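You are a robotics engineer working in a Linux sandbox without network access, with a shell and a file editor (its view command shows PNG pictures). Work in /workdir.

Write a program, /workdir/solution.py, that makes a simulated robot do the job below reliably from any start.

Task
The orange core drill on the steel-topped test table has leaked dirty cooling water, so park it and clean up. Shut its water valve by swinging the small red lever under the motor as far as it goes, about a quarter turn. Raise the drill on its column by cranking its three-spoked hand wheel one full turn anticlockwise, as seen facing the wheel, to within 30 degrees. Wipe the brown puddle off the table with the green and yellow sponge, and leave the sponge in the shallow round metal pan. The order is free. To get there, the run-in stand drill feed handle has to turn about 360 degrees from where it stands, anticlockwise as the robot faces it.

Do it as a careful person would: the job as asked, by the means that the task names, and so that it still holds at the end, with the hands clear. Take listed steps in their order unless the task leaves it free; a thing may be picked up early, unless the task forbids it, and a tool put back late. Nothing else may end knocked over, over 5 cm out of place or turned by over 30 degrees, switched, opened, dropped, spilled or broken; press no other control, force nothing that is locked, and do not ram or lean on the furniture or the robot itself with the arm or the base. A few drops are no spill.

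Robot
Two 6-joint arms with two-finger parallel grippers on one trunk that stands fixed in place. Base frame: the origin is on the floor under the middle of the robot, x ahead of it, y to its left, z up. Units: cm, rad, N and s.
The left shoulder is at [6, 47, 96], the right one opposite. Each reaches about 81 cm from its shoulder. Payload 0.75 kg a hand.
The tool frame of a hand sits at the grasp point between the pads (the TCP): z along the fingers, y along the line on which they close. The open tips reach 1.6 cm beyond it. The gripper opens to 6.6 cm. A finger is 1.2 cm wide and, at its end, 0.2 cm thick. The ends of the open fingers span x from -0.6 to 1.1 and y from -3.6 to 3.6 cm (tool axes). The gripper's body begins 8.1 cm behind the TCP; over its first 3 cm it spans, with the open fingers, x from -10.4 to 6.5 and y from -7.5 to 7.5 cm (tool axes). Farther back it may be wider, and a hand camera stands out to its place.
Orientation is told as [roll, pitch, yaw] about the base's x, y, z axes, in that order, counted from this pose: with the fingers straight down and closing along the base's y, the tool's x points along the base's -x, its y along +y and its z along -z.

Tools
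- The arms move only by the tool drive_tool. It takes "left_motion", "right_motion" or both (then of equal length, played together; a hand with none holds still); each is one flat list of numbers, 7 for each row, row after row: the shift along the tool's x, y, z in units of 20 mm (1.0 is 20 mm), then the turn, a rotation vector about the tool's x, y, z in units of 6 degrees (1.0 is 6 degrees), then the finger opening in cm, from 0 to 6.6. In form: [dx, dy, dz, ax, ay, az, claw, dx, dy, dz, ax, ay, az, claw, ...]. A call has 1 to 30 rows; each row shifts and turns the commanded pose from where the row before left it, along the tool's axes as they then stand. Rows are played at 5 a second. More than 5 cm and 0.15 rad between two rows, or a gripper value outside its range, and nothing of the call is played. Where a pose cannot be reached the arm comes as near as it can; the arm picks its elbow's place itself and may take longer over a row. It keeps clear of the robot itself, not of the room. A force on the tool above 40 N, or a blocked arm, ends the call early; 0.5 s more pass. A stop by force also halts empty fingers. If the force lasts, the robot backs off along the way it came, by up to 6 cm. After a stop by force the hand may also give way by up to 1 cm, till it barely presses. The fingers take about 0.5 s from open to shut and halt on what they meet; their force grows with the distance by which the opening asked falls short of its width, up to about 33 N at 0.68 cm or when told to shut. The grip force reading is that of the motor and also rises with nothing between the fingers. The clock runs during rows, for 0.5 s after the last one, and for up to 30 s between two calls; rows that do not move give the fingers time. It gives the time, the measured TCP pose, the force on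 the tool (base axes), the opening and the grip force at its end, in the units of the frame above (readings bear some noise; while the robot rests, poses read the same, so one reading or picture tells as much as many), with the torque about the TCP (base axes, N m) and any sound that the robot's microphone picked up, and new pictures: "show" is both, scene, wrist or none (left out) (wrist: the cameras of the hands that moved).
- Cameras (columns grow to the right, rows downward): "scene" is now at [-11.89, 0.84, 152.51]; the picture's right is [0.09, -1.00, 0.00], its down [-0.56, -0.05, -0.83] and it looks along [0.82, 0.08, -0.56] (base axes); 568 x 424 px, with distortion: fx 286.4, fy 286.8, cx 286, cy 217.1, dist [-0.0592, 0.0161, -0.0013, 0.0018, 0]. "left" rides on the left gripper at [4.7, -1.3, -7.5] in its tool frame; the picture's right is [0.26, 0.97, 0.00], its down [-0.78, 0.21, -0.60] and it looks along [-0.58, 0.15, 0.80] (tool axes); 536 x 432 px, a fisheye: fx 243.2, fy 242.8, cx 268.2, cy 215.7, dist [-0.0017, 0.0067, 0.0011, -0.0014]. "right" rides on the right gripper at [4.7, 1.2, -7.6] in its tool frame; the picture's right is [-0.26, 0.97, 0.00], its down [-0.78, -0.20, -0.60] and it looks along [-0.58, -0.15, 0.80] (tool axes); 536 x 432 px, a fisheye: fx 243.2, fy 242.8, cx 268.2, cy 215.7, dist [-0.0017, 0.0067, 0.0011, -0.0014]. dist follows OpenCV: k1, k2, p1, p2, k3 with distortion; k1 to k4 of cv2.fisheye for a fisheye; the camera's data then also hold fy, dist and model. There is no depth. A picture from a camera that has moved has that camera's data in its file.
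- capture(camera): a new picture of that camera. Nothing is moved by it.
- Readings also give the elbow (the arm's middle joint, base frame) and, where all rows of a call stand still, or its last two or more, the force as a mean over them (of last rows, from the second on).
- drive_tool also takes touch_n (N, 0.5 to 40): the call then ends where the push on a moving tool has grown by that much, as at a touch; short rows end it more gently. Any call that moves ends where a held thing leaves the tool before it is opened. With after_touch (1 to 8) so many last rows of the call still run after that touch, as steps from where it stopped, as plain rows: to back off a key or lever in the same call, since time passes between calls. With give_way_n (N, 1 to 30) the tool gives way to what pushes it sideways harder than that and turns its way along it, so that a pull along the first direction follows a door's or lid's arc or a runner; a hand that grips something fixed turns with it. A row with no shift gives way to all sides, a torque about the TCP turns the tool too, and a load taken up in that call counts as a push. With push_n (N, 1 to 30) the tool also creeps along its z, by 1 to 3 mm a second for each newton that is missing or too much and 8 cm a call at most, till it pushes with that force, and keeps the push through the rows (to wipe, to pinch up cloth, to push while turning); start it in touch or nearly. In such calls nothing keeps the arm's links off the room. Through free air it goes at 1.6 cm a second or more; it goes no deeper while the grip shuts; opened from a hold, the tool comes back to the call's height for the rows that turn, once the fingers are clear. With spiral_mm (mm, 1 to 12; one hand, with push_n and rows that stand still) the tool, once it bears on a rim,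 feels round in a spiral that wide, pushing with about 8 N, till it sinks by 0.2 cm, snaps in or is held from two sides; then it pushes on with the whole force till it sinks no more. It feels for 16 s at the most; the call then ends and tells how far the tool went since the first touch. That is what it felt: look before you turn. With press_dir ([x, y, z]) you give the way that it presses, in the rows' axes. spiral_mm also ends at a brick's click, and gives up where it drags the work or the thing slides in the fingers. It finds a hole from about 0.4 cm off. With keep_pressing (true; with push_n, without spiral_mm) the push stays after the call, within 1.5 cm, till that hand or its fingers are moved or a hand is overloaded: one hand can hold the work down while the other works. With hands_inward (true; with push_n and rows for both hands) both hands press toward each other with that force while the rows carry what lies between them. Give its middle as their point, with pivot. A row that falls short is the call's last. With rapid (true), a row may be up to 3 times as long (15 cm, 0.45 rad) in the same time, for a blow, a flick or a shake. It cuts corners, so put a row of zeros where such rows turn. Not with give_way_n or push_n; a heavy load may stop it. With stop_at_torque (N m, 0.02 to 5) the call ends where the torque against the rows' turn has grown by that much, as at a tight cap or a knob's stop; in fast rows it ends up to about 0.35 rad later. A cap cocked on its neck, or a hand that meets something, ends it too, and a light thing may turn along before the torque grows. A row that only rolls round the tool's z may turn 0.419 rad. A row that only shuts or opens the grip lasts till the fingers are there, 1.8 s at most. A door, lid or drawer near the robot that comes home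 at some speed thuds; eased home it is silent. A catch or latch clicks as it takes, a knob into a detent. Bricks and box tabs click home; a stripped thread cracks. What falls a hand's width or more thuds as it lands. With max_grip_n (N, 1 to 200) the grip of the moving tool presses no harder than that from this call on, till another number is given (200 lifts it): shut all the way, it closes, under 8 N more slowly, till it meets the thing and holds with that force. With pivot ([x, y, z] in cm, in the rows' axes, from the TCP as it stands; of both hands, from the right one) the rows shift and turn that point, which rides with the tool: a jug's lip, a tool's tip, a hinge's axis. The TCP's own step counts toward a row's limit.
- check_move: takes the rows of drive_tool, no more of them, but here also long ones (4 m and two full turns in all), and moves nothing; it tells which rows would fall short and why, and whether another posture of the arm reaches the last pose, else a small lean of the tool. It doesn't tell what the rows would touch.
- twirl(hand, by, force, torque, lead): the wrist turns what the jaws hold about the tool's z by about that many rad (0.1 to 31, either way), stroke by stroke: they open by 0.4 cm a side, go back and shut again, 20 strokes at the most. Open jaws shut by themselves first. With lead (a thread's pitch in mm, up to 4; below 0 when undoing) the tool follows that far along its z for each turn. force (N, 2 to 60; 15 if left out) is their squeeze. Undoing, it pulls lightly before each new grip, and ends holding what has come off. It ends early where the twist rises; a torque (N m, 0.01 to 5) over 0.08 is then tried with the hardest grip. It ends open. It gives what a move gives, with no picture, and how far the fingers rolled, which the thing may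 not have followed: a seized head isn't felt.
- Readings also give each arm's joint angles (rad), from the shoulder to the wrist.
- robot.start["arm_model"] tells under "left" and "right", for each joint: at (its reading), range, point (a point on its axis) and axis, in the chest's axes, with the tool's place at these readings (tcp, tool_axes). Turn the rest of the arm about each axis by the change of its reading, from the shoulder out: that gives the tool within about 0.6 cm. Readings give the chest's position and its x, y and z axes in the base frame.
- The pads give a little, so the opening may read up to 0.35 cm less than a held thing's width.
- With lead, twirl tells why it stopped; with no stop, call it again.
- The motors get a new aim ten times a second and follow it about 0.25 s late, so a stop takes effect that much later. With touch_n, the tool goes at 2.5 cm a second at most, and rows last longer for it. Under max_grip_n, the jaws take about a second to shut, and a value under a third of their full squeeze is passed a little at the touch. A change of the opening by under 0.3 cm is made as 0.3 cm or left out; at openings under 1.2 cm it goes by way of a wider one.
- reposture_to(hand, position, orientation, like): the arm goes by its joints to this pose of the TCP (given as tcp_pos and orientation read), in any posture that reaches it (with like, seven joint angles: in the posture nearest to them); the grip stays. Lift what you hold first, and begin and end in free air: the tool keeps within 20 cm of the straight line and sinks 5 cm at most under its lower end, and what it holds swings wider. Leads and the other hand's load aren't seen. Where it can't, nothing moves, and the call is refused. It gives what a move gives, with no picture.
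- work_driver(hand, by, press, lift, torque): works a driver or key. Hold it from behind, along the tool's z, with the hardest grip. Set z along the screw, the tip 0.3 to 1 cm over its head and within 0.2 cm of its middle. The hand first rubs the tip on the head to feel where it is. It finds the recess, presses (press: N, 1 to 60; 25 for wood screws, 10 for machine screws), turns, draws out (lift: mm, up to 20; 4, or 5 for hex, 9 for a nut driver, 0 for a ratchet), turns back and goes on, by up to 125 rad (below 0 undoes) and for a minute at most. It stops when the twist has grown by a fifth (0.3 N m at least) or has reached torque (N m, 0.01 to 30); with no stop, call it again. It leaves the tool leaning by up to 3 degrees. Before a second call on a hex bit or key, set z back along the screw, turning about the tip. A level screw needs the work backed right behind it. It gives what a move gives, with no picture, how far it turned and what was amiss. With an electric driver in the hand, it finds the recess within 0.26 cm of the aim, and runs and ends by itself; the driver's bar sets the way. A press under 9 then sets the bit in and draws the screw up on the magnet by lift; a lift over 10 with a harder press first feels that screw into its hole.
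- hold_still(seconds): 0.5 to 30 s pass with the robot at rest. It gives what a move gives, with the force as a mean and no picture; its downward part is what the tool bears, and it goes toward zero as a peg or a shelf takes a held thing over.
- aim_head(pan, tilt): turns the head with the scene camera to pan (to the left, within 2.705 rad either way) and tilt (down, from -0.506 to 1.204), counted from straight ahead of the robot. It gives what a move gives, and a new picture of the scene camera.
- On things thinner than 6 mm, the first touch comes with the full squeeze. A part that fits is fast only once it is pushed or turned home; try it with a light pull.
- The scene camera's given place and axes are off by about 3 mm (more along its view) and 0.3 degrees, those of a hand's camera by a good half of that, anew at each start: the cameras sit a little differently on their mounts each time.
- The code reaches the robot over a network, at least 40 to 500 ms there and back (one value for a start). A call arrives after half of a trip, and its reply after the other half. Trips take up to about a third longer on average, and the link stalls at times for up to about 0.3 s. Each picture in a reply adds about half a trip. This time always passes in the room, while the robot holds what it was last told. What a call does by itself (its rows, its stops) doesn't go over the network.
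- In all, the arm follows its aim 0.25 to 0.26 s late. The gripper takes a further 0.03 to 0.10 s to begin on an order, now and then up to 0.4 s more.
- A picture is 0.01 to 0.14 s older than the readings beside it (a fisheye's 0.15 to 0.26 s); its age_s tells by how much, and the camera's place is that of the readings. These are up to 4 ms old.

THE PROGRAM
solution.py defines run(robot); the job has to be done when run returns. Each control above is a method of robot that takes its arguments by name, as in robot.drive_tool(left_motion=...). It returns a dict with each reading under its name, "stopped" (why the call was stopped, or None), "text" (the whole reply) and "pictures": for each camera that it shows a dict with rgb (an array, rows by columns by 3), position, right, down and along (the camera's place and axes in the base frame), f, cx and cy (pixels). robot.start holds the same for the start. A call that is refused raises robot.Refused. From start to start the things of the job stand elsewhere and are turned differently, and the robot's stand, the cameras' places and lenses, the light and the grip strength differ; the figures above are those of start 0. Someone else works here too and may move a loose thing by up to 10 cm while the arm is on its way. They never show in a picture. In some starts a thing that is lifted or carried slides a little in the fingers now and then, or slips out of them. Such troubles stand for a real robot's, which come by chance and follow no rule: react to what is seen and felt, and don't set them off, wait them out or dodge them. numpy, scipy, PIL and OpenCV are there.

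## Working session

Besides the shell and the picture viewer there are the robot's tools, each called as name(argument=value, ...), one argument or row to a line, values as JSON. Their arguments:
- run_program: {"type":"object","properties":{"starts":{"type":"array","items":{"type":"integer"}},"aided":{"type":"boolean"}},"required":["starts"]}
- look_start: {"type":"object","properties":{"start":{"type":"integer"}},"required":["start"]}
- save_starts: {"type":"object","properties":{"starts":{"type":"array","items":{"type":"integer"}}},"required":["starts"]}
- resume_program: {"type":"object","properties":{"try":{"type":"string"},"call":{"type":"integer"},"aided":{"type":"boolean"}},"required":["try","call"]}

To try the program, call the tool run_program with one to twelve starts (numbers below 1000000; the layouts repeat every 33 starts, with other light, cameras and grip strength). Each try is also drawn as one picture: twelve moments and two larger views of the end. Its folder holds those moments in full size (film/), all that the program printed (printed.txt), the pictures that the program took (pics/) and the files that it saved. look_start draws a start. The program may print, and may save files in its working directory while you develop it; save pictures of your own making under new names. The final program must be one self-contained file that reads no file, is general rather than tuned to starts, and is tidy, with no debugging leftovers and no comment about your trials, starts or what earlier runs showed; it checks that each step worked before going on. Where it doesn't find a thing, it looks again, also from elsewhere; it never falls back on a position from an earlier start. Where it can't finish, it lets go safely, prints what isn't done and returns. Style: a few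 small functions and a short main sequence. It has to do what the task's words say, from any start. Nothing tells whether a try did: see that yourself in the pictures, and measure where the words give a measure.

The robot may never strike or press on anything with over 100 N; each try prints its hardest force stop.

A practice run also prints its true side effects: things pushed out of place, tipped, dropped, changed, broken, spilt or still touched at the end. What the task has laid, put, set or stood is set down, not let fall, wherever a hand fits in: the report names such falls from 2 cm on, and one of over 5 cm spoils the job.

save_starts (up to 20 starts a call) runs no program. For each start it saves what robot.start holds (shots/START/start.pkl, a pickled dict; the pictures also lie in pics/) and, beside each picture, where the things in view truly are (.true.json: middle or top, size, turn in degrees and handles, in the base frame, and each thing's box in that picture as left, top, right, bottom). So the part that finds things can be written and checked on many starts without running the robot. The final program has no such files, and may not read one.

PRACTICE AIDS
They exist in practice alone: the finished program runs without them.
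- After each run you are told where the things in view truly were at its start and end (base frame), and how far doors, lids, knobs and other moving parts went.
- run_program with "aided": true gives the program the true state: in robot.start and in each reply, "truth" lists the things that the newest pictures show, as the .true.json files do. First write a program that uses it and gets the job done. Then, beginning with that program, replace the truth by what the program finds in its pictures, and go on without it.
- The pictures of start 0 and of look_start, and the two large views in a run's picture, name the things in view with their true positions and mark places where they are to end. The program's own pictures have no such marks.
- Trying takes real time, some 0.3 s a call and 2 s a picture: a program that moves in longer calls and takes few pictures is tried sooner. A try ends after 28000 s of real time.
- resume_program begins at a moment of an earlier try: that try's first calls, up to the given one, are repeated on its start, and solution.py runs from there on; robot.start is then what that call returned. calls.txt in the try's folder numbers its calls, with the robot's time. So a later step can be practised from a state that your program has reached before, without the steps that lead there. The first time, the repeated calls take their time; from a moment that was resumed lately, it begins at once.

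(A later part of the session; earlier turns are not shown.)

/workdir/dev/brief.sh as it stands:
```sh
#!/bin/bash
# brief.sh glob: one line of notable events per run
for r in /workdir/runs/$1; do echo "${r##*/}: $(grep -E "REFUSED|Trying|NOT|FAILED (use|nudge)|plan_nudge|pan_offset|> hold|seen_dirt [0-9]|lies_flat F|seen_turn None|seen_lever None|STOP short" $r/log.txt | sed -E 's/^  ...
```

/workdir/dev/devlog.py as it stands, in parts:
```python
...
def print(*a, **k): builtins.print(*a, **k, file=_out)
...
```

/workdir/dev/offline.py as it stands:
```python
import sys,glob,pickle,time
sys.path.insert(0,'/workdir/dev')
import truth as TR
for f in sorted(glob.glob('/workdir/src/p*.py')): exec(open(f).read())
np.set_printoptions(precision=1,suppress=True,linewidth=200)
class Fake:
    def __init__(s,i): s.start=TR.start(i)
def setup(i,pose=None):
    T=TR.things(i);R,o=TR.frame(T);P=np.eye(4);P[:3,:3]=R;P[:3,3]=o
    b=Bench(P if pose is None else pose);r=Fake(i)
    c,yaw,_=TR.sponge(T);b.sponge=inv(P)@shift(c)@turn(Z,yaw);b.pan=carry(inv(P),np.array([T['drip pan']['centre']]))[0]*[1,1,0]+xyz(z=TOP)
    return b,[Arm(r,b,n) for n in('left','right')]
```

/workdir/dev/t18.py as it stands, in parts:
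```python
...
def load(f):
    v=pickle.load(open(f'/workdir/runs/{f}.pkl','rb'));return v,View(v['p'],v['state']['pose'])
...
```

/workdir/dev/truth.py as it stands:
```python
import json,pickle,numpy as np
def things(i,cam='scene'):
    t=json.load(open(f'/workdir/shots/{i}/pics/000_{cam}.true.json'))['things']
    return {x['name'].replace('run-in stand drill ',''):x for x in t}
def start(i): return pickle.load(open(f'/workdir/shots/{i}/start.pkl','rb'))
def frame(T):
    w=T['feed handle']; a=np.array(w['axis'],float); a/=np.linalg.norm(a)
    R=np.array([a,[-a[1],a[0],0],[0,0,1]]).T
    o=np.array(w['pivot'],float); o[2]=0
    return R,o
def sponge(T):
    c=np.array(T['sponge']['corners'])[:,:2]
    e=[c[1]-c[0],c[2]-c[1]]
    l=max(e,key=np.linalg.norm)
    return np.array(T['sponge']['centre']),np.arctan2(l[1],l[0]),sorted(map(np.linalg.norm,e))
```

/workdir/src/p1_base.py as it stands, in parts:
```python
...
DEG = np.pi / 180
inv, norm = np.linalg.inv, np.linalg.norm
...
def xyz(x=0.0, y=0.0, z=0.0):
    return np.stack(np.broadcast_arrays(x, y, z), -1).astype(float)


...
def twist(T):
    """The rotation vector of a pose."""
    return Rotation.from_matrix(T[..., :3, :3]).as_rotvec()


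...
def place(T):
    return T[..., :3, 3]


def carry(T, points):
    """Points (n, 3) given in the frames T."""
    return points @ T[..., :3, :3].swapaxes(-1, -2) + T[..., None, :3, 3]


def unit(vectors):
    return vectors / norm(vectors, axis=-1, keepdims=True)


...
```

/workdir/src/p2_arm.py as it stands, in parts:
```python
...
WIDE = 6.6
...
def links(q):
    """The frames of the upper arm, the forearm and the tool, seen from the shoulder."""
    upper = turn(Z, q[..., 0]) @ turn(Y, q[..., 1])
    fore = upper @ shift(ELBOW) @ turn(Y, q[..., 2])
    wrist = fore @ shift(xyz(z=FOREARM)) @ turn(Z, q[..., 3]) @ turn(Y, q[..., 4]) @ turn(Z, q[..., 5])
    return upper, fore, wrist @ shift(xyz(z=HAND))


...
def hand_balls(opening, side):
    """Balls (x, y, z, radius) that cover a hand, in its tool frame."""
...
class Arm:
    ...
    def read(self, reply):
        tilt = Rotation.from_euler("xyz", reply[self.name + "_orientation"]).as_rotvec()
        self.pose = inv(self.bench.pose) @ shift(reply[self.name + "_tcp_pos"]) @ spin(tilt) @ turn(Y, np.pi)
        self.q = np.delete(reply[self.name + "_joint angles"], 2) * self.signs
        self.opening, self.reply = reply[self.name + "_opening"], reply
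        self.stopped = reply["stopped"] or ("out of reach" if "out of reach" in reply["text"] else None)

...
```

```bash
cd /workdir; bash dev/brief.sh '041*' | cut -c1-400; echo; head -34 runs/041_start105/log.txt | cut -c1-175; echo; head -16 runs/041_start138/log.txt | cut -c1-175
```

```text
041_start105: REFUSED;REFUSED;REFUSED;REFUSED;Trying again to raise the drill: the right arm did not get where it was sent.;short(move);short(move);short(move);short(move);short(move);short(move);short(move);short(move);short(move);NOT DONE: could not raise the drill: the hand wheel has turned -0 degrees instead of 360.;hold 0.37; FAILED use_sponge a finger caught on the sponge's edge;hold 0.37;pa
041_start138: REFUSED;REFUSED;REFUSED;REFUSED;Trying again to raise the drill: the right arm did not get where it was sent.;short(move);short(move);short(move);short(move);short(move);short(move);short(move);short(move);short(move);NOT DONE: could not raise the drill: the hand wheel has turned -1 degrees instead of 360.;hold 0.37;pan [ 0. -0.8 -0. ];
041_start171: REFUSED;REFUSED;REFUSED;hold 0.37;pan [ 0.2 -0.8 0. ];
041_start51: hold 0.00;nudge;hold 0.68;pan [ 0. -0.5 0. ];
041_start53: hold -0.31;nudge;hold 0.33;pan [0.8 0.2 0. ];
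041_start72: REFUSED;REFUSED;REFUSED;hold 0.38; FAILED use_sponge a finger caught on the sponge's edge;hold 0.36;pan [ 0. -0.5 0. ];
041_start86: short(push_lever);hold -0.30;nudge;hold 0.30;pan [0. 0.5 0. ];
041_start94: hold 0.44;pan [1.2 0.5 0. ];pan [ 0. 0. -0.];

   > seen_turn -0.5
      view 1 scene scene_view<raise_drill<carry_out wheel 0
   > seen_turn 0.0
  3.3 r travel<stroke<rais n1 [-11.6  23.1 115.2] lag [-0.3 -0.2  0.9] F [8 8 8] op 6.6 [  8 -27 107   3  59 -12] wheel 0 
   REFUSED it found no way there; nothing moved [  7.5 -26.5 107.    3.5  59.2 -11.5] [ 22.4 -45.3 140.3  11.5 -42.  -34.6]
  5.4 r travel<stroke<rais n1 [-13.1  26.3 119.4] lag [-0.3 -0.3  0.9] F [7 8 7] op 6.6 [ 12 -35 120   9  26 -17] wheel 0 
   REFUSED it found no way there; nothing moved [ 11.9 -34.7 120.    9.1  25.8 -17.2] [ 20.3 -55.2 147.   24.4 -43.4 -32.5]
   REFUSED it found no way there; nothing moved [ 11.9 -34.7 120.    9.1  25.8 -17.2] [ 14.5 -43.4 139.6  14.8 -25.8 -36.9]
   REFUSED it found no way there; nothing moved [ 11.9 -34.7 120.    9.1  25.8 -17.2] [ 15.9 -46.  140.1  17.6 -20.7 -31.2]
Trying again to raise the drill: the right arm did not get where it was sent.
  7.3 r grip<let_go<carry_ n3 [-13.1  26.3 119.4] lag [-0.3 -0.3  0.9] F [7 7 6] op 6.6 [ 12 -35 120   9  26 -17] sp [-10.2  51.8  73.6] 79 
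      view 2 scene scene_view<raise_drill<carry_out wheel 0
   > seen_turn 0.0
  9.4 r travel<stroke<rais n1 [-17.3  18.  110.6] lag [-0.1 -0.3  0.4] F [6 9 5] op 6.6 [ 23 -44 128 -18  54 -54] wheel 0 
 10.8 r travel<stroke<rais n1 [-15.8   5.7 108.8] lag [ 0.1 -0.3  0.2] F [2 7 6] op 6.6 [ 34 -54 136 -44  82 -92] wheel 0 
 12.1 r travel<stroke<rais n1 [-14.2  -5.8 112.1] lag [ 0.  -0.2  0.2] F [5 5 5] op 6.6 [  44  -65  145  -70  110 -130] wheel 0 
 13.1 r travel<stroke<rais n1 [-16.3  -8.3 104. ] lag [ 0.   0.  -0.1] F [-6 -6  6] op 6.6 [  30  -52  155  -58  109 -134] wheel 0 
      view 3 right hand_view<stroke<raise_drill<carry_out wheel 0
   > seen_turn 4.1
 14.2 r move<stroke<raise_ n7 [-16.   -8.9 103.5] lag [ 4.1 -4.7 -1.9] F [-6  1  8] op 6.6 [  25  -51  156  -58  105 -137] wheel 0 STOP short
 15.7 r stroke<raise_drill n5 [-20.3  -4.7 106.3] lag [-0.1  0.3  0.1] F [  4 -10  -5] op 6.6 [  51  -43  147  -45  125 -120] wheel 0 
      view 4 scene scene_view<raise_drill<carry_out wheel 0
   > seen_turn 0.1
 17.1 r travel<stroke<rais n1 [-16.4  -8.2 103.8] lag [ 0.1 -0.1  0.1] F [ 0 10  4] op 6.6 [  29  -50  155  -57  109 -134] wheel 0 
      view 5 right hand_view<stroke<raise_drill<carry_out wheel 0
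   > seen_turn 5.6
 18.1 r move<stroke<raise_ n6 [-15.6  -9.2 103.6] lag [ 3.7 -4.5 -0.9] F [-2 11  6] op 6.6 [  23  -52  156  -60  104 -138] wheel 0 STOP short
 19.7 r stroke<raise_drill n5 [-19.9  -5.1 106.2] lag [-0.1  0.4  0.3] F [  4 -10  -6] op 6.6 [  50  -44  148  -47  125 -121] wheel 0 
      view 6 scene scene_view<raise_drill<carry_out wheel 0
   > seen_turn -0.4
 21.1 r travel<stroke<rais n1 [-16.4  -8.1 103.8] lag [ 0.1 -0.1  0.1] F [-1  9  4] op 6.6 [  29  -50  155  -57  108 -134] wheel 0 
      view 7 right hand_view<stroke<raise_drill<carry_out wheel 0
   > seen_turn 3.5
 22.1 r move<stroke<raise_ n6 [-15.7  -9.  103.5] lag [ 3.8 -4.5 -1.4] F [-1 12  5] op 6.6 [  24  -51  156  -59  104 -138] wheel 0 STOP short

   > seen_turn -0.9
      view 1 scene scene_view<raise_drill<carry_out wheel 0
   > seen_turn 0.1
  3.3 r travel<stroke<rais n1 [-11.5  22.7 114.6] lag [-0.3 -0.2  0.9] F [8 8 9] op 6.6 [  6 -27 108   4  59 -11] wheel 0 
   REFUSED it found no way there; nothing moved [  5.8 -26.8 108.2   4.2  59.  -10.9] [ 17.3 -45.6 142.9  14.  -41.6 -33.8]
  5.2 r travel<stroke<rais n1 [-17.4  26.2 125.3] lag [-0.4 -0.4  0.8] F [5 8 8] op 6.6 [ 16 -39 114  10  31  -5] wheel 0 
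   REFUSED it found no way there; nothing moved [ 16.4 -38.5 113.9   9.9  30.8  -5.3] [ 37.8 -65.3 125.7  24.  -27.    4.4]
   REFUSED it found no way there; nothing moved [ 16.4 -38.5 113.9   9.9  30.8  -5.3] [ 15.3 -45.4 133.6  13.2 -16.5 -24.6]
   REFUSED it found no way there; nothing moved [ 16.4 -38.5 113.9   9.9  30.8  -5.3] [ 11.8 -49.6 134.6   9.1 -21.3 -26. ]
Trying again to raise the drill: the right arm did not get where it was sent.
  7.5 r grip<let_go<carry_ n3 [-17.5  26.3 125.3] lag [-0.2 -0.4  0.8] F [4 7 7] op 6.6 [ 16 -39 114  11  31  -6] sp [-10.6  52.1  73.6] 80 
      view 2 scene scene_view<raise_drill<carry_out wheel 0
   > seen_turn 0.1
  9.5 r travel<stroke<rais n1 [-18.8  18.1 110. ] lag [-0.1 -0.3  0.4] F [5 8 6] op 6.6 [ 24 -43 127 -15  58 -55] wheel 0 
 10.9 r travel<stroke<rais n1 [-16.6   4.9 104.3] lag [ 0.1 -0.2  0.2] F [6 8 4] op 6.6 [  32  -49  141  -41   84 -103] wheel 0 
 12.3 r travel<stroke<rais n1 [-15.   -6.  107.3] lag [ 0.  -0.2  0.2] F [5 8 3] op 6.6 [  40  -56  154  -67  111 -152] wheel 0 
```

```bash
cd /workdir; cat > dev/t57.py <<'E'
exec(open('/workdir/dev/offline.py').read())
import re
L=pickle.load(open('/workdir/runs/041_start105/log.pkl','rb'))
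print([e['r']['text'][:420] for e in L if 'out of reach' in e['r']['text']][0])
def feats(a,b):
    q=np.linspace(a,b,21);T=links(q)[2];p=place(T);d=p-p[0];u=unit(p[-1]-p[0])
    return 'len %.0f dev %.1f sink %.1f dz %.1f pitch %.0f>%.0f turn %.0f'%(norm(p[-1]-p[0]),norm(d-np.outer(d@u,u),axis=1).max(),min(p[0,2],p[-1,2])-p[:,2].min(),p[-1,2]-p[0,2],np.arccos(T[0,2,2])/DEG,np.arccos(T[-1,2,2])/DEG,norm(twist(inv(T[0])@T[-1]))/DEG)
ok=[];no=[]
for run in sorted(glob.glob('/workdir/runs/0[34]*')):
    try: L=pickle.load(open(run+'/log.pkl','rb'))
    except Exception: continue
    last={}
    for e in L:
        if e['h'] in last and e['who'].startswith('travel') and last[e['h']][4]*e['q'][4]<0: ok.append((last[e['h']],e['q']))
        last[e['h']]=e['q']
    for l in open(run+'/log.txt'):
        if 'REFUSED' in l:
            a,b=[np.array(x.split(),float)*DEG for x in re.findall(r'\[([^]]*)\]',l)]
            if a[4]*b[4]<0: no.append((a,b))
print(len(ok),len(no))
np.set_printoptions(precision=0)
for a,b in no: print('NO',a/DEG,b/DEG,feats(a,b))
ok.sort(key=lambda x:abs(x[0][3]+x[1][3]))
for a,b in ok[:16]: print('ok',a/DEG,b/DEG,feats(a,b))
E
python3 dev/t57.py
```

```text
clock: 14.2
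left_tcp_pos: [30.08, 46.99, 115.78]
left_orientation: [0.0, 0.009, -0.002]
left_force: [-2.0, -0.8, -0.6]
left_ft_torque: [-0.04, 0.07, -0.02]
left_opening: 6.6
left_grip_force: 0.0
left_joint angles: [-0.002, -0.333, 0.0, 1.585, 0.0, 1.901, -0.003]
left_elbow: [1.79, 47.01, 126.3]
right_tcp_pos: [14.5, -61.12, 103.5]
right_orientation: [1.115, 0.297, 3.0]
right_force: [-4.0, 4.9, 7.5]
right_ft_torque: [
50 12
NO [ 22. -49. 100.  47.  34.  10.] [ 43. -80. 110.  98. -40.  18.] len 31 dev 9.3 sink 0.0 dz 1.8 pitch 77>52 turn 100
NO [  7. -28. 108.   7.  51. -14.] [ 20. -51. 143.  23. -68. -44.] len 24 dev 7.8 sink 0.0 dz 17.3 pitch 129>33 turn 101
NO [  7. -26. 107.   4.  59. -12.] [ 22. -45. 140.  12. -42. -35.] len 17 dev 5.6 sink 0.0 dz 15.3 pitch 140>54 turn 87
NO [ 12. -35. 120.   9.  26. -17.] [ 20. -55. 147.  24. -43. -32.] len 16 dev 3.0 sink 0.0 dz 9.7 pitch 111>53 turn 60
NO [ 12. -35. 120.   9.  26. -17.] [ 15. -43. 140.  15. -26. -37.] len 7 dev 1.2 sink 0.0 dz 5.7 pitch 111>71 turn 43
NO [ 12. -35. 120.   9.  26. -17.] [ 16. -46. 140.  18. -21. -31.] len 7 dev 1.1 sink 0.0 dz 4.9 pitch 111>74 turn 37
NO [  6. -27. 108.   4.  59. -11.] [ 17. -46. 143.  14. -42. -34.] len 15 dev 5.3 sink 0.0 dz 13.7 pitch 140>57 turn 84
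NO [ 16. -38. 114.  10.  31.  -5.] [ 38. -65. 126.  24. -27.   4.] len 29 dev 5.0 sink 0.0 dz 19.5 pitch 106>37 turn 76
NO [ 16. -38. 114.  10.  31.  -5.] [ 15. -45. 134.  13. -16. -25.] len 5 dev 1.0 sink 0.0 dz 3.1 pitch 106>72 turn 38
NO [ 16. -38. 114.  10.  31.  -5.] [ 12. -50. 135.   9. -21. -26.] len 10 dev 1.4 sink 0.0 dz 6.1 pitch 106>64 turn 49
NO [  7. -28. 108.   7.  51. -14.] [ 20. -51. 143.  23. -68. -44.] len 24 dev 7.8 sink 0.0 dz 17.3 pitch 129>33 turn 101
NO [  5. -27. 108.   4.  59. -11.] [ 16. -46. 143.  14. -41. -33.] len 15 dev 5.2 sink 0.0 dz 13.8 pitch 140>57 turn 84
ok [107. -24.  78.   0. -32. 117.] [ 54. -22.  85.   0.  38.  58.] len 42 dev 8.5 sink 0.0 dz -25.9 pitch 21>101 turn 120
ok [ -8. -36.  73.  -2.  43.   3.] [ 159.  -27.   72.    1. -102.  174.] len 22 dev 18.4 sink 0.0 dz 6.1 pitch 80>57 turn 28
ok [-19. -72. 149. -63. -19. -43.] [   4.  -78.  137.   60.   44. -167.] len 16 dev 2.9 sink 2.1 dz -0.3 pitch 68>86 turn 43
ok [  8. -36. 121.  10.  17. -29.] [  9. -44. 135.  14. -17. -44.] len 7 dev 0.6 sink 0.0 dz 4.9 pitch 103>74 turn 31
ok [  7. -33. 123.  10.  23. -22.] [  9. -40. 138.  17. -15. -34.] len 5 dev 0.7 sink 0.0 dz 4.5 pitch 113>83 turn 31
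ok [ 10. -33. 122.  12.  16. -24.] [ 13. -39. 136.  17. -20. -32.] len 5 dev 0.6 sink 0.0 dz 3.6 pitch 104>77 turn 28
ok [ 25.  30. 107.  23. -43. 132.] [ 8. -2. 97.  8. 58. 44.] len 20 dev 1.9 sink 0.0 dz 10.2 pitch 95>153 turn 108
ok [ 20.  20. 104.  25. -16.  98.] [ 13.   7. 100.  17.  25.  65.] len 7 dev 0.3 sink 0.0 dz 3.2 pitch 109>132 turn 45
ok [ 17.  34.  96.  26. -42. 130.] [13. 18. 98. 18. 23. 75.] len 10 dev 1.7 sink 0.0 dz -3.3 pitch 90>137 turn 78
ok [ 35.  19. 104.  34. -36. 143.] [12. -6. 96. 11. 60. 48.] len 20 dev 1.3 sink 0.0 dz 3.1 pitch 92>149 turn 120
ok [ 19.  34.  95.  27. -43. 129.] [ 21.   6. 104.  25.  27.  78.] len 18 dev 2.2 sink 0.0 dz 2.9 pitch 90>134 turn 75
ok [-76. -31. 158.  21.  -0. -36.] [-81. -17. 155.  32.  21. -34.] len 9 dev 0.7 sink 0.0 dz -8.2 pitch 127>153 turn 34
ok [  22.   28.  102.   27.  -30. -120.] [ 21.  -1. 118.  28.  36. -81.] len 21 dev 0.9 sink 0.2 dz 0.7 pitch 103>145 turn 67
ok [ 17.  36. 100.  43. -28. 122.] [  5.  11. 103.  16.  47.  75.] len 16 dev 2.1 sink 0.0 dz 6.4 pitch 114>157 turn 83
ok [ 15.  43.  79.  27. -35. 157.] [ 18.  33.  79.  43.  15. 109.] len 14 dev 1.5 sink 0.3 dz -2.1 pitch 90>122 turn 53
ok [ 21.  32. 104.  55. -43. 147.] [ 7. -1. 96. 19. 59. 49.] len 21 dev 6.8 sink 0.0 dz 15.1 pitch 105>148 turn 138
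```

```bash
cd /workdir; grep -E "crank|seen_turn|grip<stroke" runs/041_start72/log.txt | sed -E 's/<stroke<raise_?//' | cut -c1-160 | head -64
```

```text
   > seen_turn -0.9
   > seen_turn -0.4
   > seen_turn 9.5
 15.5 r grip n3 [-12.3   2.5 126. ] lag [0.2 0.2 0.3] F [-11  -8  -1] op 2.1 [-16 -53 159  12 -69 -32] wheel 0 
 18.2 r crank n12 [-12.4   7.  125.4] lag [ 0.6  3.3 -4. ] F [-2 -4  2] op 2.1 [-16 -53 158  -1 -61 -37] wheel -15 STOP 11 : F at 50 N 
 19.7 r crank n11 [-12.4   7.6 125.1] lag [ 0.8  5.3 -7.2] F [-4 -4  4] op 2.1 [-17 -53 158  -4 -59 -37] wheel -18 STOP 5 : F at 53 N 
 21.1 r crank n11 [-12.5   8.5 124.7] lag [ 0.8  4.7 -7.2] F [-5 -2  0] op 2.2 [-15 -53 158  -5 -57 -39] wheel -21 STOP 5 : F at 53 N 
 22.8 r crank n11 [-12.5   9.1 124.3] lag [ 0.9  4.5 -7.5] F [-7 -2  3] op 2.2 [-16 -53 157  -7 -55 -39] wheel -24 STOP 6 : F at 44 N 
 24.3 r crank n11 [-12.5  10.  123.6] lag [ 0.9  3.8 -7.4] F [-6 -3  0] op 2.2 [-15 -53 158 -10 -53 -40] wheel -28 STOP 5 : F at 43 N 
 25.9 r crank n11 [-12.5  10.3 123.3] lag [ 0.9  3.9 -8.1] F [-7  0  0] op 2.2 [-15 -53 158 -11 -52 -40] wheel -29 STOP 6 : F at 42 N 
 27.4 r crank n11 [-12.5  10.8 122.8] lag [ 0.9  3.6 -8. ] F [-5  4  0] op 2.2 [-15 -53 158 -13 -51 -41] wheel -32 STOP 5 : F at 44 N 
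 28.9 r crank n11 [-12.5  11.  122.6] lag [ 0.9  3.5 -8.2] F [-4 -2  0] op 2.2 [-16 -53 158 -15 -50 -39] wheel -33 STOP 5 : F at 43 N 
 30.5 r crank n11 [-12.5  11.5 122.1] lag [ 0.8  3.1 -8.1] F [-4 -2  0] op 2.2 [-15 -53 158 -15 -49 -42] wheel -36 STOP 5 : F at 44 N 
 32.2 r crank n11 [-12.4  12.3 121.2] lag [ 0.8  2.4 -7.7] F [-3  2  1] op 2.2 [-14 -53 158 -17 -46 -43] wheel -40 STOP 6 : F at 44 N 
 33.8 r crank n11 [-12.4  12.7 120.6] lag [ 0.8  2.3 -8.3] F [-6 -5  0] op 2.2 [-15 -53 158 -20 -45 -43] wheel -43 STOP 6 : F at 44 N 
 35.5 r crank n11 [-12.4  13.2 119.8] lag [ 0.8  1.9 -7.9] F [-8  0  2] op 2.2 [-15 -53 158 -24 -43 -42] wheel -46 STOP 6 : F at 44 N 
 37.2 r crank n11 [-12.4  13.8 118.9] lag [ 0.8  1.4 -7.9] F [1 1 1] op 2.2 [-14 -53 158 -25 -41 -44] wheel -51 STOP 6 : F at 43 N 
 39.0 r crank n11 [-12.4  14.2 118.1] lag [ 0.7  1.1 -8. ] F [-4 -3  1] op 2.2 [-15 -53 158 -28 -40 -44] wheel -54 STOP 6 : F at 42 N 
 40.7 r crank n11 [-12.4  14.2 117.7] lag [ 0.7  1.1 -8.5] F [-5 -4  2] op 2.2 [-15 -54 158 -30 -38 -42] wheel -56 STOP 5 : F at 44 N 
 42.2 r crank n11 [-12.4  14.3 117.3] lag [ 0.7  0.9 -8.3] F [-6  1  0] op 2.2 [-14 -54 158 -30 -36 -43] wheel -58 STOP 5 : F at 44 N 
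 44.4 r crank n11 [-12.3  15.1 115.6] lag [ 0.6  0.1 -7.1] F [-2  4  1] op 2.2 [-15 -53 158 -37 -35 -44] wheel -65 STOP 8 : F at 41 N 
 46.1 r crank n11 [-12.3  15.4 114.4] lag [ 0.6 -0.4 -7.5] F [-5  3  3] op 2.2 [-15 -53 158 -41 -33 -43] wheel -71 STOP 6 : F at 40 N 
 48.9 r crank n11 [-12.1  15.5 109. ] lag [ 0.4 -0.7 -3.2] F [ 7 15 25] op 2.2 [-15 -53 158 -65 -23 -37] wheel -95 
 51.5 r crank n10 [-11.8  13.6 104. ] lag [-0.3 -0.4 -2.6] F [ 6 -7 22] op 2.2 [ -16  -53  158 -106  -18  -13] wheel -119 
 52.7 r crank n3 [-12.   13.5 104.2] lag [0.2 0.1 0.9] F [ 2  4 -5] op 2.2 [ -17  -53  158 -111  -19   -8] wheel -119 
 54.1 r grip n3 [-11.8  13.5 104.9] lag [-0.1  0.1  0.2] F [ 0  7 -2] op 6.6 [ -17  -53  157 -109  -19   -8] wheel -119 
   > seen_turn 118.0
   > seen_turn 129.4
 66.1 r grip n3 [-12.3   2.2 129. ] lag [0.1 0.4 0.3] F [-1 -6 -4] op 2.1 [-15 -55 154  14 -62 -35] wheel -119 
 68.6 r crank n12 [-12.5   6.4 128.4] lag [ 0.9  4.  -4.1] F [-3 -3  1] op 2.2 [-16 -55 153   1 -54 -37] wheel -134 STOP 10 : F at 52 N 
 71.6 r crank n11 [-12.6  11.6 125.1] lag [ 1.2  1.1 -3.8] F [-1 -2  1] op 2.2 [-14 -55 152 -16 -42 -39] wheel -156 STOP 11 : F at 45 N 
 73.1 r crank n11 [-12.6  12.  124.7] lag [ 1.2  2.8 -8.4] F [ 0 -1  1] op 2.2 [-14 -55 152 -18 -41 -38] wheel -158 STOP 5 : F at 43 N 
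 74.7 r crank n11 [-12.6  12.8 123.7] lag [ 1.2  2.1 -7.9] F [-5 -1  1] op 2.2 [-14 -55 152 -21 -38 -39] wheel -163 STOP 6 : F at 44 N 
 76.2 r crank n11 [-12.6  13.1 123.3] lag [ 1.2  2.1 -8.5] F [-2  1  3] op 2.2 [-15 -55 152 -25 -37 -36] wheel -165 STOP 5 : F at 44 N 
 77.6 r crank n11 [-12.6  13.2 123. ] lag [ 1.1  2.  -8.5] F [1 8 8] op 2.2 [-15 -55 152 -27 -37 -36] wheel -166 STOP 5 : F at 42 N 
 79.2 r crank n11 [-12.6  13.7 122.5] lag [ 1.2  1.5 -8.4] F [-2  2 -1] op 2.2 [-13 -55 152 -25 -35 -40] wheel -169 STOP 5 : F at 42 N 
 80.7 r crank n11 [-12.6  14.  121.8] lag [ 1.1  1.3 -8.3] F [-3 -1  1] op 2.2 [-14 -55 152 -31 -34 -37] wheel -172 STOP 5 : F at 43 N 
 82.2 r crank n11 [-12.6  14.2 121.3] lag [ 1.1  1.1 -8.5] F [-2  3  2] op 2.2 [-14 -55 152 -32 -33 -37] wheel -174 STOP 5 : F at 42 N 
 83.8 r crank n11 [-12.6  14.6 120.5] lag [ 1.1  0.7 -8.1] F [2 0 0] op 2.2 [-13 -55 152 -34 -31 -38] wheel -178 STOP 6 : F at 42 N 
 85.2 r crank n11 [-12.6  14.9 119.8] lag [ 1.1  0.4 -8.1] F [2 3 4] op 2.2 [-14 -55 153 -40 -31 -34] wheel -181 STOP 5 : F at 42 N 
 87.4 r crank n11 [-12.6  15.5 117.8] lag [ 1.  -0.3 -6.9] F [-1 -1  0] op 2.2 [-13 -55 153 -47 -27 -33] wheel -190 STOP 8 : F at 41 N 
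 90.2 r crank n11 [-12.4  15.6 111.8] lag [ 0.7 -0.6 -2.6] F [ 9 20 21] op 2.2 [-14 -55 153 -84 -20 -17] wheel -216 
 92.9 r crank n10 [-12.1  13.9 107.2] lag [ 0.1 -0.3 -2.2] F [ 3  7 20] op 2.2 [ -15  -55  153 -124  -20    7] wheel -238 
 94.1 r crank n3 [-12.3  13.8 107.3] lag [0.1 0.1 0.9] F [-2  8 -9] op 2.2 [ -15  -55  152 -129  -22   12] wheel -238 
 95.9 r grip n3 [-12.1  13.8 107.7] lag [-0.1  0.   0.5] F [ 0  0 -3] op 6.6 [ -15  -55  152 -129  -22   13] wheel -238 
   > seen_turn 236.4
   > seen_turn 241.9
113.9 r grip n3 [-11.4  12.4 107.5] lag [ 0.  -0.2 -0.4] F [ 9 12  6] op 2.1 [ -15  -55  148   28   26 -139] wheel -238 
116.7 r crank n11 [-11.1   7.8 103.7] lag [-0.6 -0.7 -1.9] F [23 15 16] op 2.1 [ -15  -55  148    1   36 -136] wheel -266 
119.8 r crank n10 [-11.1   2.6 102.5] lag [-0.6 -1.2 -1.8] F [28 15 16] op 2.1 [ -14  -56  147  -19   48 -138] wheel -290 
122.4 r crank n10 [-11.3  -3.3 102.7] lag [-0.6 -1.6 -0.9] F [15 12  8] op 2.1 [ -14  -56  147  -35   59 -144] wheel -314 
125.0 r crank n10 [-11.4  -9.1 105.4] lag [-0.6 -1.7  0.2] F [ 5 21  4] op 2.0 [ -14  -56  147  -53   69 -153] wheel -338 
127.6 r crank n10 [-11.4 -12.5 109. ] lag [-0.7 -1.5  0.9] F [ 5 16 -1] op 2.0 [ -14  -55  148  -67   75 -158] wheel -355 
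128.6 r crank n2 [-11.4 -12.4 109.1] lag [-0.  -0.1  0.9] F [  6  -8 -17] op 2.0 [ -14  -55  147  -66   75 -159] wheel -355 
130.1 r grip n3 [-11.5 -12.5 109.3] lag [ 0.1 -0.   0.7] F [ 1  2 -5] op 6.6 [ -14  -55  147  -66   76 -160] wheel -355 
   > seen_turn 357.5
```

```bash
cd /workdir; cat > dev/t58.py <<'E'
exec(open('/workdir/dev/offline.py').read())
for r in ('041_start105','041_start86'):
  L=pickle.load(open('/workdir/runs/%s/log.pkl'%r,'rb'))
  for e in [e for e in L if 'out of reach' in e['r']['text']][:1]: print([l for l in e['r']['text'].split('\n') if ': [' not in l or len(l)>90][-4:], e['q']/DEG,e['qaim']/DEG)
E
python3 dev/t58.py; grep -n "" runs/041_start72/calls.txt | sed -n 1,22p | cut -c1-100
```

```text
['left_grip_force: 0.0', 'right_opening: 6.6', 'right_grip_force: 0.0', "right hand out of reach, approached as far as the arm can: row 2 (row 2: the arm would meet the robot's body; short by 1.0 cm and 0.017 rad)"] [  25.2  -51.4  155.8  -58.5  105.5 -136.8] [ -11.8  -50.   161.2  -72.5   73.3 -148.4]
['right_opening: 0.0', 'right_grip_force: 25.7', 'right hand out of reach, approached as far as the arm can: row 21 (row 21: joint 6 at its end (1 is at the shoulder); short by 0.4 cm and 0.035 rad)', 'stops so far: 10, the hardest at 40 N'] [ 12.3  55.3  56.6   3.3 -30.8 175.2] [  11.7   55.2   54.1   -4.1  -35.4 -177.9]
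1:1 0.8 s capture
2:2 3.2 s reposture_to
3:3 5.4 s reposture_to
4:4 6.9 s reposture_to
5:5 8.3 s reposture_to
6:6 9.5 s reposture_to
7:7 10.7 s reposture_to
8:8 11.8 s reposture_to
9:9 11.9 s capture
10:10 13.9 s drive_tool
11:11 15.5 s drive_tool
12:12 18.2 s drive_tool
13:13 19.7 s drive_tool
14:14 21.1 s drive_tool
15:15 22.8 s drive_tool
16:16 24.3 s drive_tool
17:17 25.9 s drive_tool
18:18 27.4 s drive_tool
19:19 28.9 s drive_tool
20:20 30.5 s drive_tool
21:21 32.2 s drive_tool
22:22 33.8 s drive_tool
```

```bash
cd /workdir; cat > dev/t59.py <<'E'
exec(open('/workdir/dev/offline.py').read())
def parts(q,side=-1):
    upper, fore, tool = links(q)
    hand = hand_balls(WIDE, side);P=carry(tool,hand[:,:3]);r=hand[:,3]
    s=norm(P,axis=1)-r
    U=carry(upper,xyz(z=np.arange(0,31,2)))
    u=norm(P[:,None]-U,axis=-1)-r[:,None]
    i,j=np.unravel_index(u.argmin(),u.shape)
    return s.min(),int(s.argmin()),P[s.argmin()].round(1),u.min(),int(i),int(2*j)
print('refused',parts(np.array([25.2,-51.4,155.8,-58.5,105.5,-136.8])*DEG),parts(np.array([-101.4,21.9,168.7,105.9,108.2,49.4])*DEG))
for k in np.linspace(0,1,6): print(parts((np.array([25.2,-51.4,155.8,-58.5,105.5,-136.8])*(1-k)+k*np.array([-11.8,-50,161.2,-72.5,73.3,-148.4]))*DEG))
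R=[]
for run in sorted(glob.glob('/workdir/runs/0[34]*')):
    try: L=pickle.load(open(run+'/log.pkl','rb'))
    except Exception: continue
    R+=[(parts(e['q'],1 if e['h']=='left' else -1),run.split('/')[-1],e['who'][:14],(e['q']/DEG).round(),'SHORT' if 'out of reach' in e['r']['text'] else '') for e in L if e['q'][2]>135*DEG]
np.set_printoptions(precision=1)
seen=[]
for x in sorted(R,key=lambda x:x[0][3]):
    if any(np.abs(x[3]-s).max()<12 for s in seen): continue
    seen.append(x[3]);print('%.1f %d %s | %.1f %d %d'%x[0],*x[1:])
    if len(seen)>13: break
E
python3 dev/t59.py
```

```text
refused (np.float64(7.305741848544496), 18, array([ 0.9, -3.4,  9.7]), np.float64(4.991005314544309), 18, 6) (np.float64(8.592612267429018), 22, array([ -2.2, -11. ,  -3.9]), np.float64(8.592612267429018), 22, 0)
(np.float64(7.305741848544496), 18, array([ 0.9, -3.4,  9.7]), np.float64(4.991005314544309), 18, 6)
(np.float64(7.2902423162547265), 18, array([ 1.3, -4.5,  9.1]), np.float64(5.435501193637343), 18, 6)
(np.float64(7.516911154156448), 18, array([ 1.4, -5.8,  8.7]), np.float64(6.163526934809262), 18, 6)
(np.float64(7.942405911406029), 18, array([ 1.4, -7. ,  8.3]), np.float64(6.986891851013839), 18, 4)
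(np.float64(8.51356076501897), 18, array([ 1.1, -8.3,  7.9]), np.float64(7.895887583531289), 18, 4)
(np.float64(9.177162584853248), 18, array([ 0.7, -9.4,  7.7]), np.float64(8.85972815975089), 18, 2)
7.3 18 [ 1.  -2.6  9.9] | 4.9 18 6 041_start105 travel<stroke< [  30.  -51.  155.  -57.  109. -134.] 
9.0 18 [ 1.2 -3.6 11.4] | 6.7 18 8 036_start39 travel<stroke< [  24.  -53.  152.  122. -104.   37.] 
9.4 18 [ 0.6  2.1 12.2] | 6.9 18 8 041_start105 stroke<raise_d [  50.  -44.  148.  -47.  125. -121.] 
10.9 18 [ 0.9 -4.8 13.1] | 7.4 18 10 041_start138 travel<stroke< [  40.  -56.  154.  -67.  111. -152.] 
7.4 22 [5.3 0.9 9.3] | 7.4 22 0 041_start72 travel<stroke< [ 10. -58. 171.  31. -91. -47.] 
7.6 22 [ 3.8 -0.4 10.2] | 7.6 22 0 037_start171 travel<stroke< [ -6. -67. 171.   6. -57. -47.] 
10.6 18 [-0.2 -3.3 13.2] | 8.2 18 8 041_start171 travel<shut_va [  -7.  -54.  147.  -62.  110. -137.] 
9.7 18 [-0.9 -4.4 11.9] | 8.4 18 6 041_start171 travel<shut_va [ -33.  -54.  147.  -62.  102. -129.] 
10.2 18 [ 1.2 -2.4 12.9] | 8.8 18 6 036_start39 travel<stroke< [  9. -59. 144. 132. -99.  42.] 
10.6 12 [ 9.2 -7.6  4.6] | 8.8 12 6 037_start171 travel<shut_va [-83.  13. 164.  90. 114.  32.] 
11.3 18 [-0.9 -3.6 13.8] | 8.9 18 8 036_start39 travel<stroke< [   9.  -61.  146.  129. -102.   30.] 
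9.9 0 [ 8.2 -2.2  5.9] | 9.0 6 6 041_start138 travel<shut_va [  26.  -49.  136.  -18.  116. -106.] 
9.0 18 [ 6.6 -4.4  9. ] | 9.0 18 0 041_start72 crank<stroke<r [ -14.  -56.  147.  -35.   59. -144.] 
10.1 18 [ 1.2 -1.5 12.9] | 9.1 18 4 036_start39 travel<stroke< [ -4. -62. 143. 139. -96.  46.] 
```

```bash
cd /workdir; ls; ls src dev; wc -l src/*; cat dev/mk.py
```

```text
dev
pics
runs
shots
solution.py
src
src_027
src_030
src_036
src_hook
start0
dev:
a1.py
a2.py
a3.py
a4.py
b1.py
benches.pkl
brief.sh
cam.py
core.py
devlog.py
e1.py
e10.py
e11.py
e12.py
e13.py
e14.py
e15.py
e16.py
e17.py
e18.py
e19.py
e2.py
e20.py
e20h.py
e21.py
e3.py
e4.py
e5.py
e6.py
e7.py
e8.py
e9.py
ed.py
jumps.py
kin.py
mk.py
mont.py
offline.py
p7_old.py
rect.py
solution_036.py
t1.py
t10.py
t11.py
t12.py
t13.py
t14.py
t15.py
t16.py
t17.py
t18.py
t19.py
t2.py
t20.py
t21.py
t22.py
t23.py
t24.py
t25.py
t26.py
t27.py
t28.py
t29.py
t3.py
t30.py
t31.py
t32.py
t33.py
t34.py
t35.py
t4.py
t40.py
t41.py
t42.py
t43.py
t44.py
t45.py
t46.py
t5.py
t50.py
t51.py
t52.py
t53.py
t54.py
t55.py
t56.py
t57.py
t58.py
t59.py
t6.py
t7.py
t8.py
t9.py
table.py
truth.py
valve_views.pkl
vf.py
vm.py
x1.py
x2.py
x3.py

src:
p1_base.py
p2_arm.py
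p3_see.py
p4_drill.py
p5_valve.py
p6_table.py
p7_sponge.py
p8_clean.py
p9_main.py
  179 src/p1_base.py
  250 src/p2_arm.py
  145 src/p3_see.py
   99 src/p4_drill.py
   79 src/p5_valve.py
   75 src/p6_table.py
  109 src/p7_sponge.py
  219 src/p8_clean.py
   46 src/p9_main.py
 1201 total
"""mk.py main.py [run call]...: builds solution.py from the parts, the dev log and a main; with runs and calls, embeds those moments' states."""
import sys,glob,pickle,numpy as np
src='\n\n\n'.join(open(f).read().strip() for f in sorted(glob.glob('/workdir/src/p*.py')))+'\n'
if sys.argv[1]=='final':
    open('/workdir/solution.py','w').write(src); sys.exit()
src+='\n'+open('/workdir/dev/devlog.py').read()
states=[]
for run,call in zip(sys.argv[2::2],sys.argv[3::2]):
    d=glob.glob(f'/workdir/runs/{run}')[0]
    t=float([l for l in open(d+'/calls.txt') if l.split()[0]==call][0].split()[1])
    L=[e for e in pickle.load(open(d+'/log.pkl','rb')) if e['r']['clock']<=t+.051];e=L[-1]
    mounts={}
    for f in sorted(glob.glob(d+'/view_*.pkl')):
        v=pickle.load(open(f,'rb'))
        if v.get('mount') is not None: mounts['left' if np.dot(v['p']['right'],(v['state']['pose']@v['pose'])[:3,0])>0 else 'right']=v['mount'].tolist()
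    states.append(dict(t=t,mounts=mounts,state={k:(v.tolist() if hasattr(v,'tolist') else v) for k,v in e['state'].items()},
        aims={x['h']:(x['pose'] if x['r']['stopped'] else x['aim']).tolist() for x in L},claws={x['h']:x.get('claw',0) for x in L}))
if states: src+=f'''
def resumed(robot):
    S=min({states},key=lambda s:abs(s['t']-robot.start['clock']))
    robot.start.setdefault('arm_model',{{'left':{{'point':[0,[6,47,0]]}},'right':{{'point':[0,[6,-47,0]]}}}})
    bench=Bench(np.eye(4))
    for k,v in S['state'].items(): setattr(bench,k,np.array(v) if isinstance(v,list) else v)
    global fit_mount
    robot.start['pictures']=dict(left='left',right='right');fit_mount=lambda n,*a:np.array(S['mounts'].get(n,np.eye(4)))
    arms=[Arm(robot,bench,n) for n in('left','right')]
    for a in arms:
        a.home=np.array([0,-.336,1.585,0,1.9,0]);a.aim=np.array(S['aims'].get(a.name,a.aim));a.claw=S['claws'].get(a.name,WIDE)
    return bench,arms
'''
if sys.argv[1]!='-': src+=open('/workdir/dev/'+sys.argv[1]).read()
open('/workdir/solution.py','w').write(src)
```

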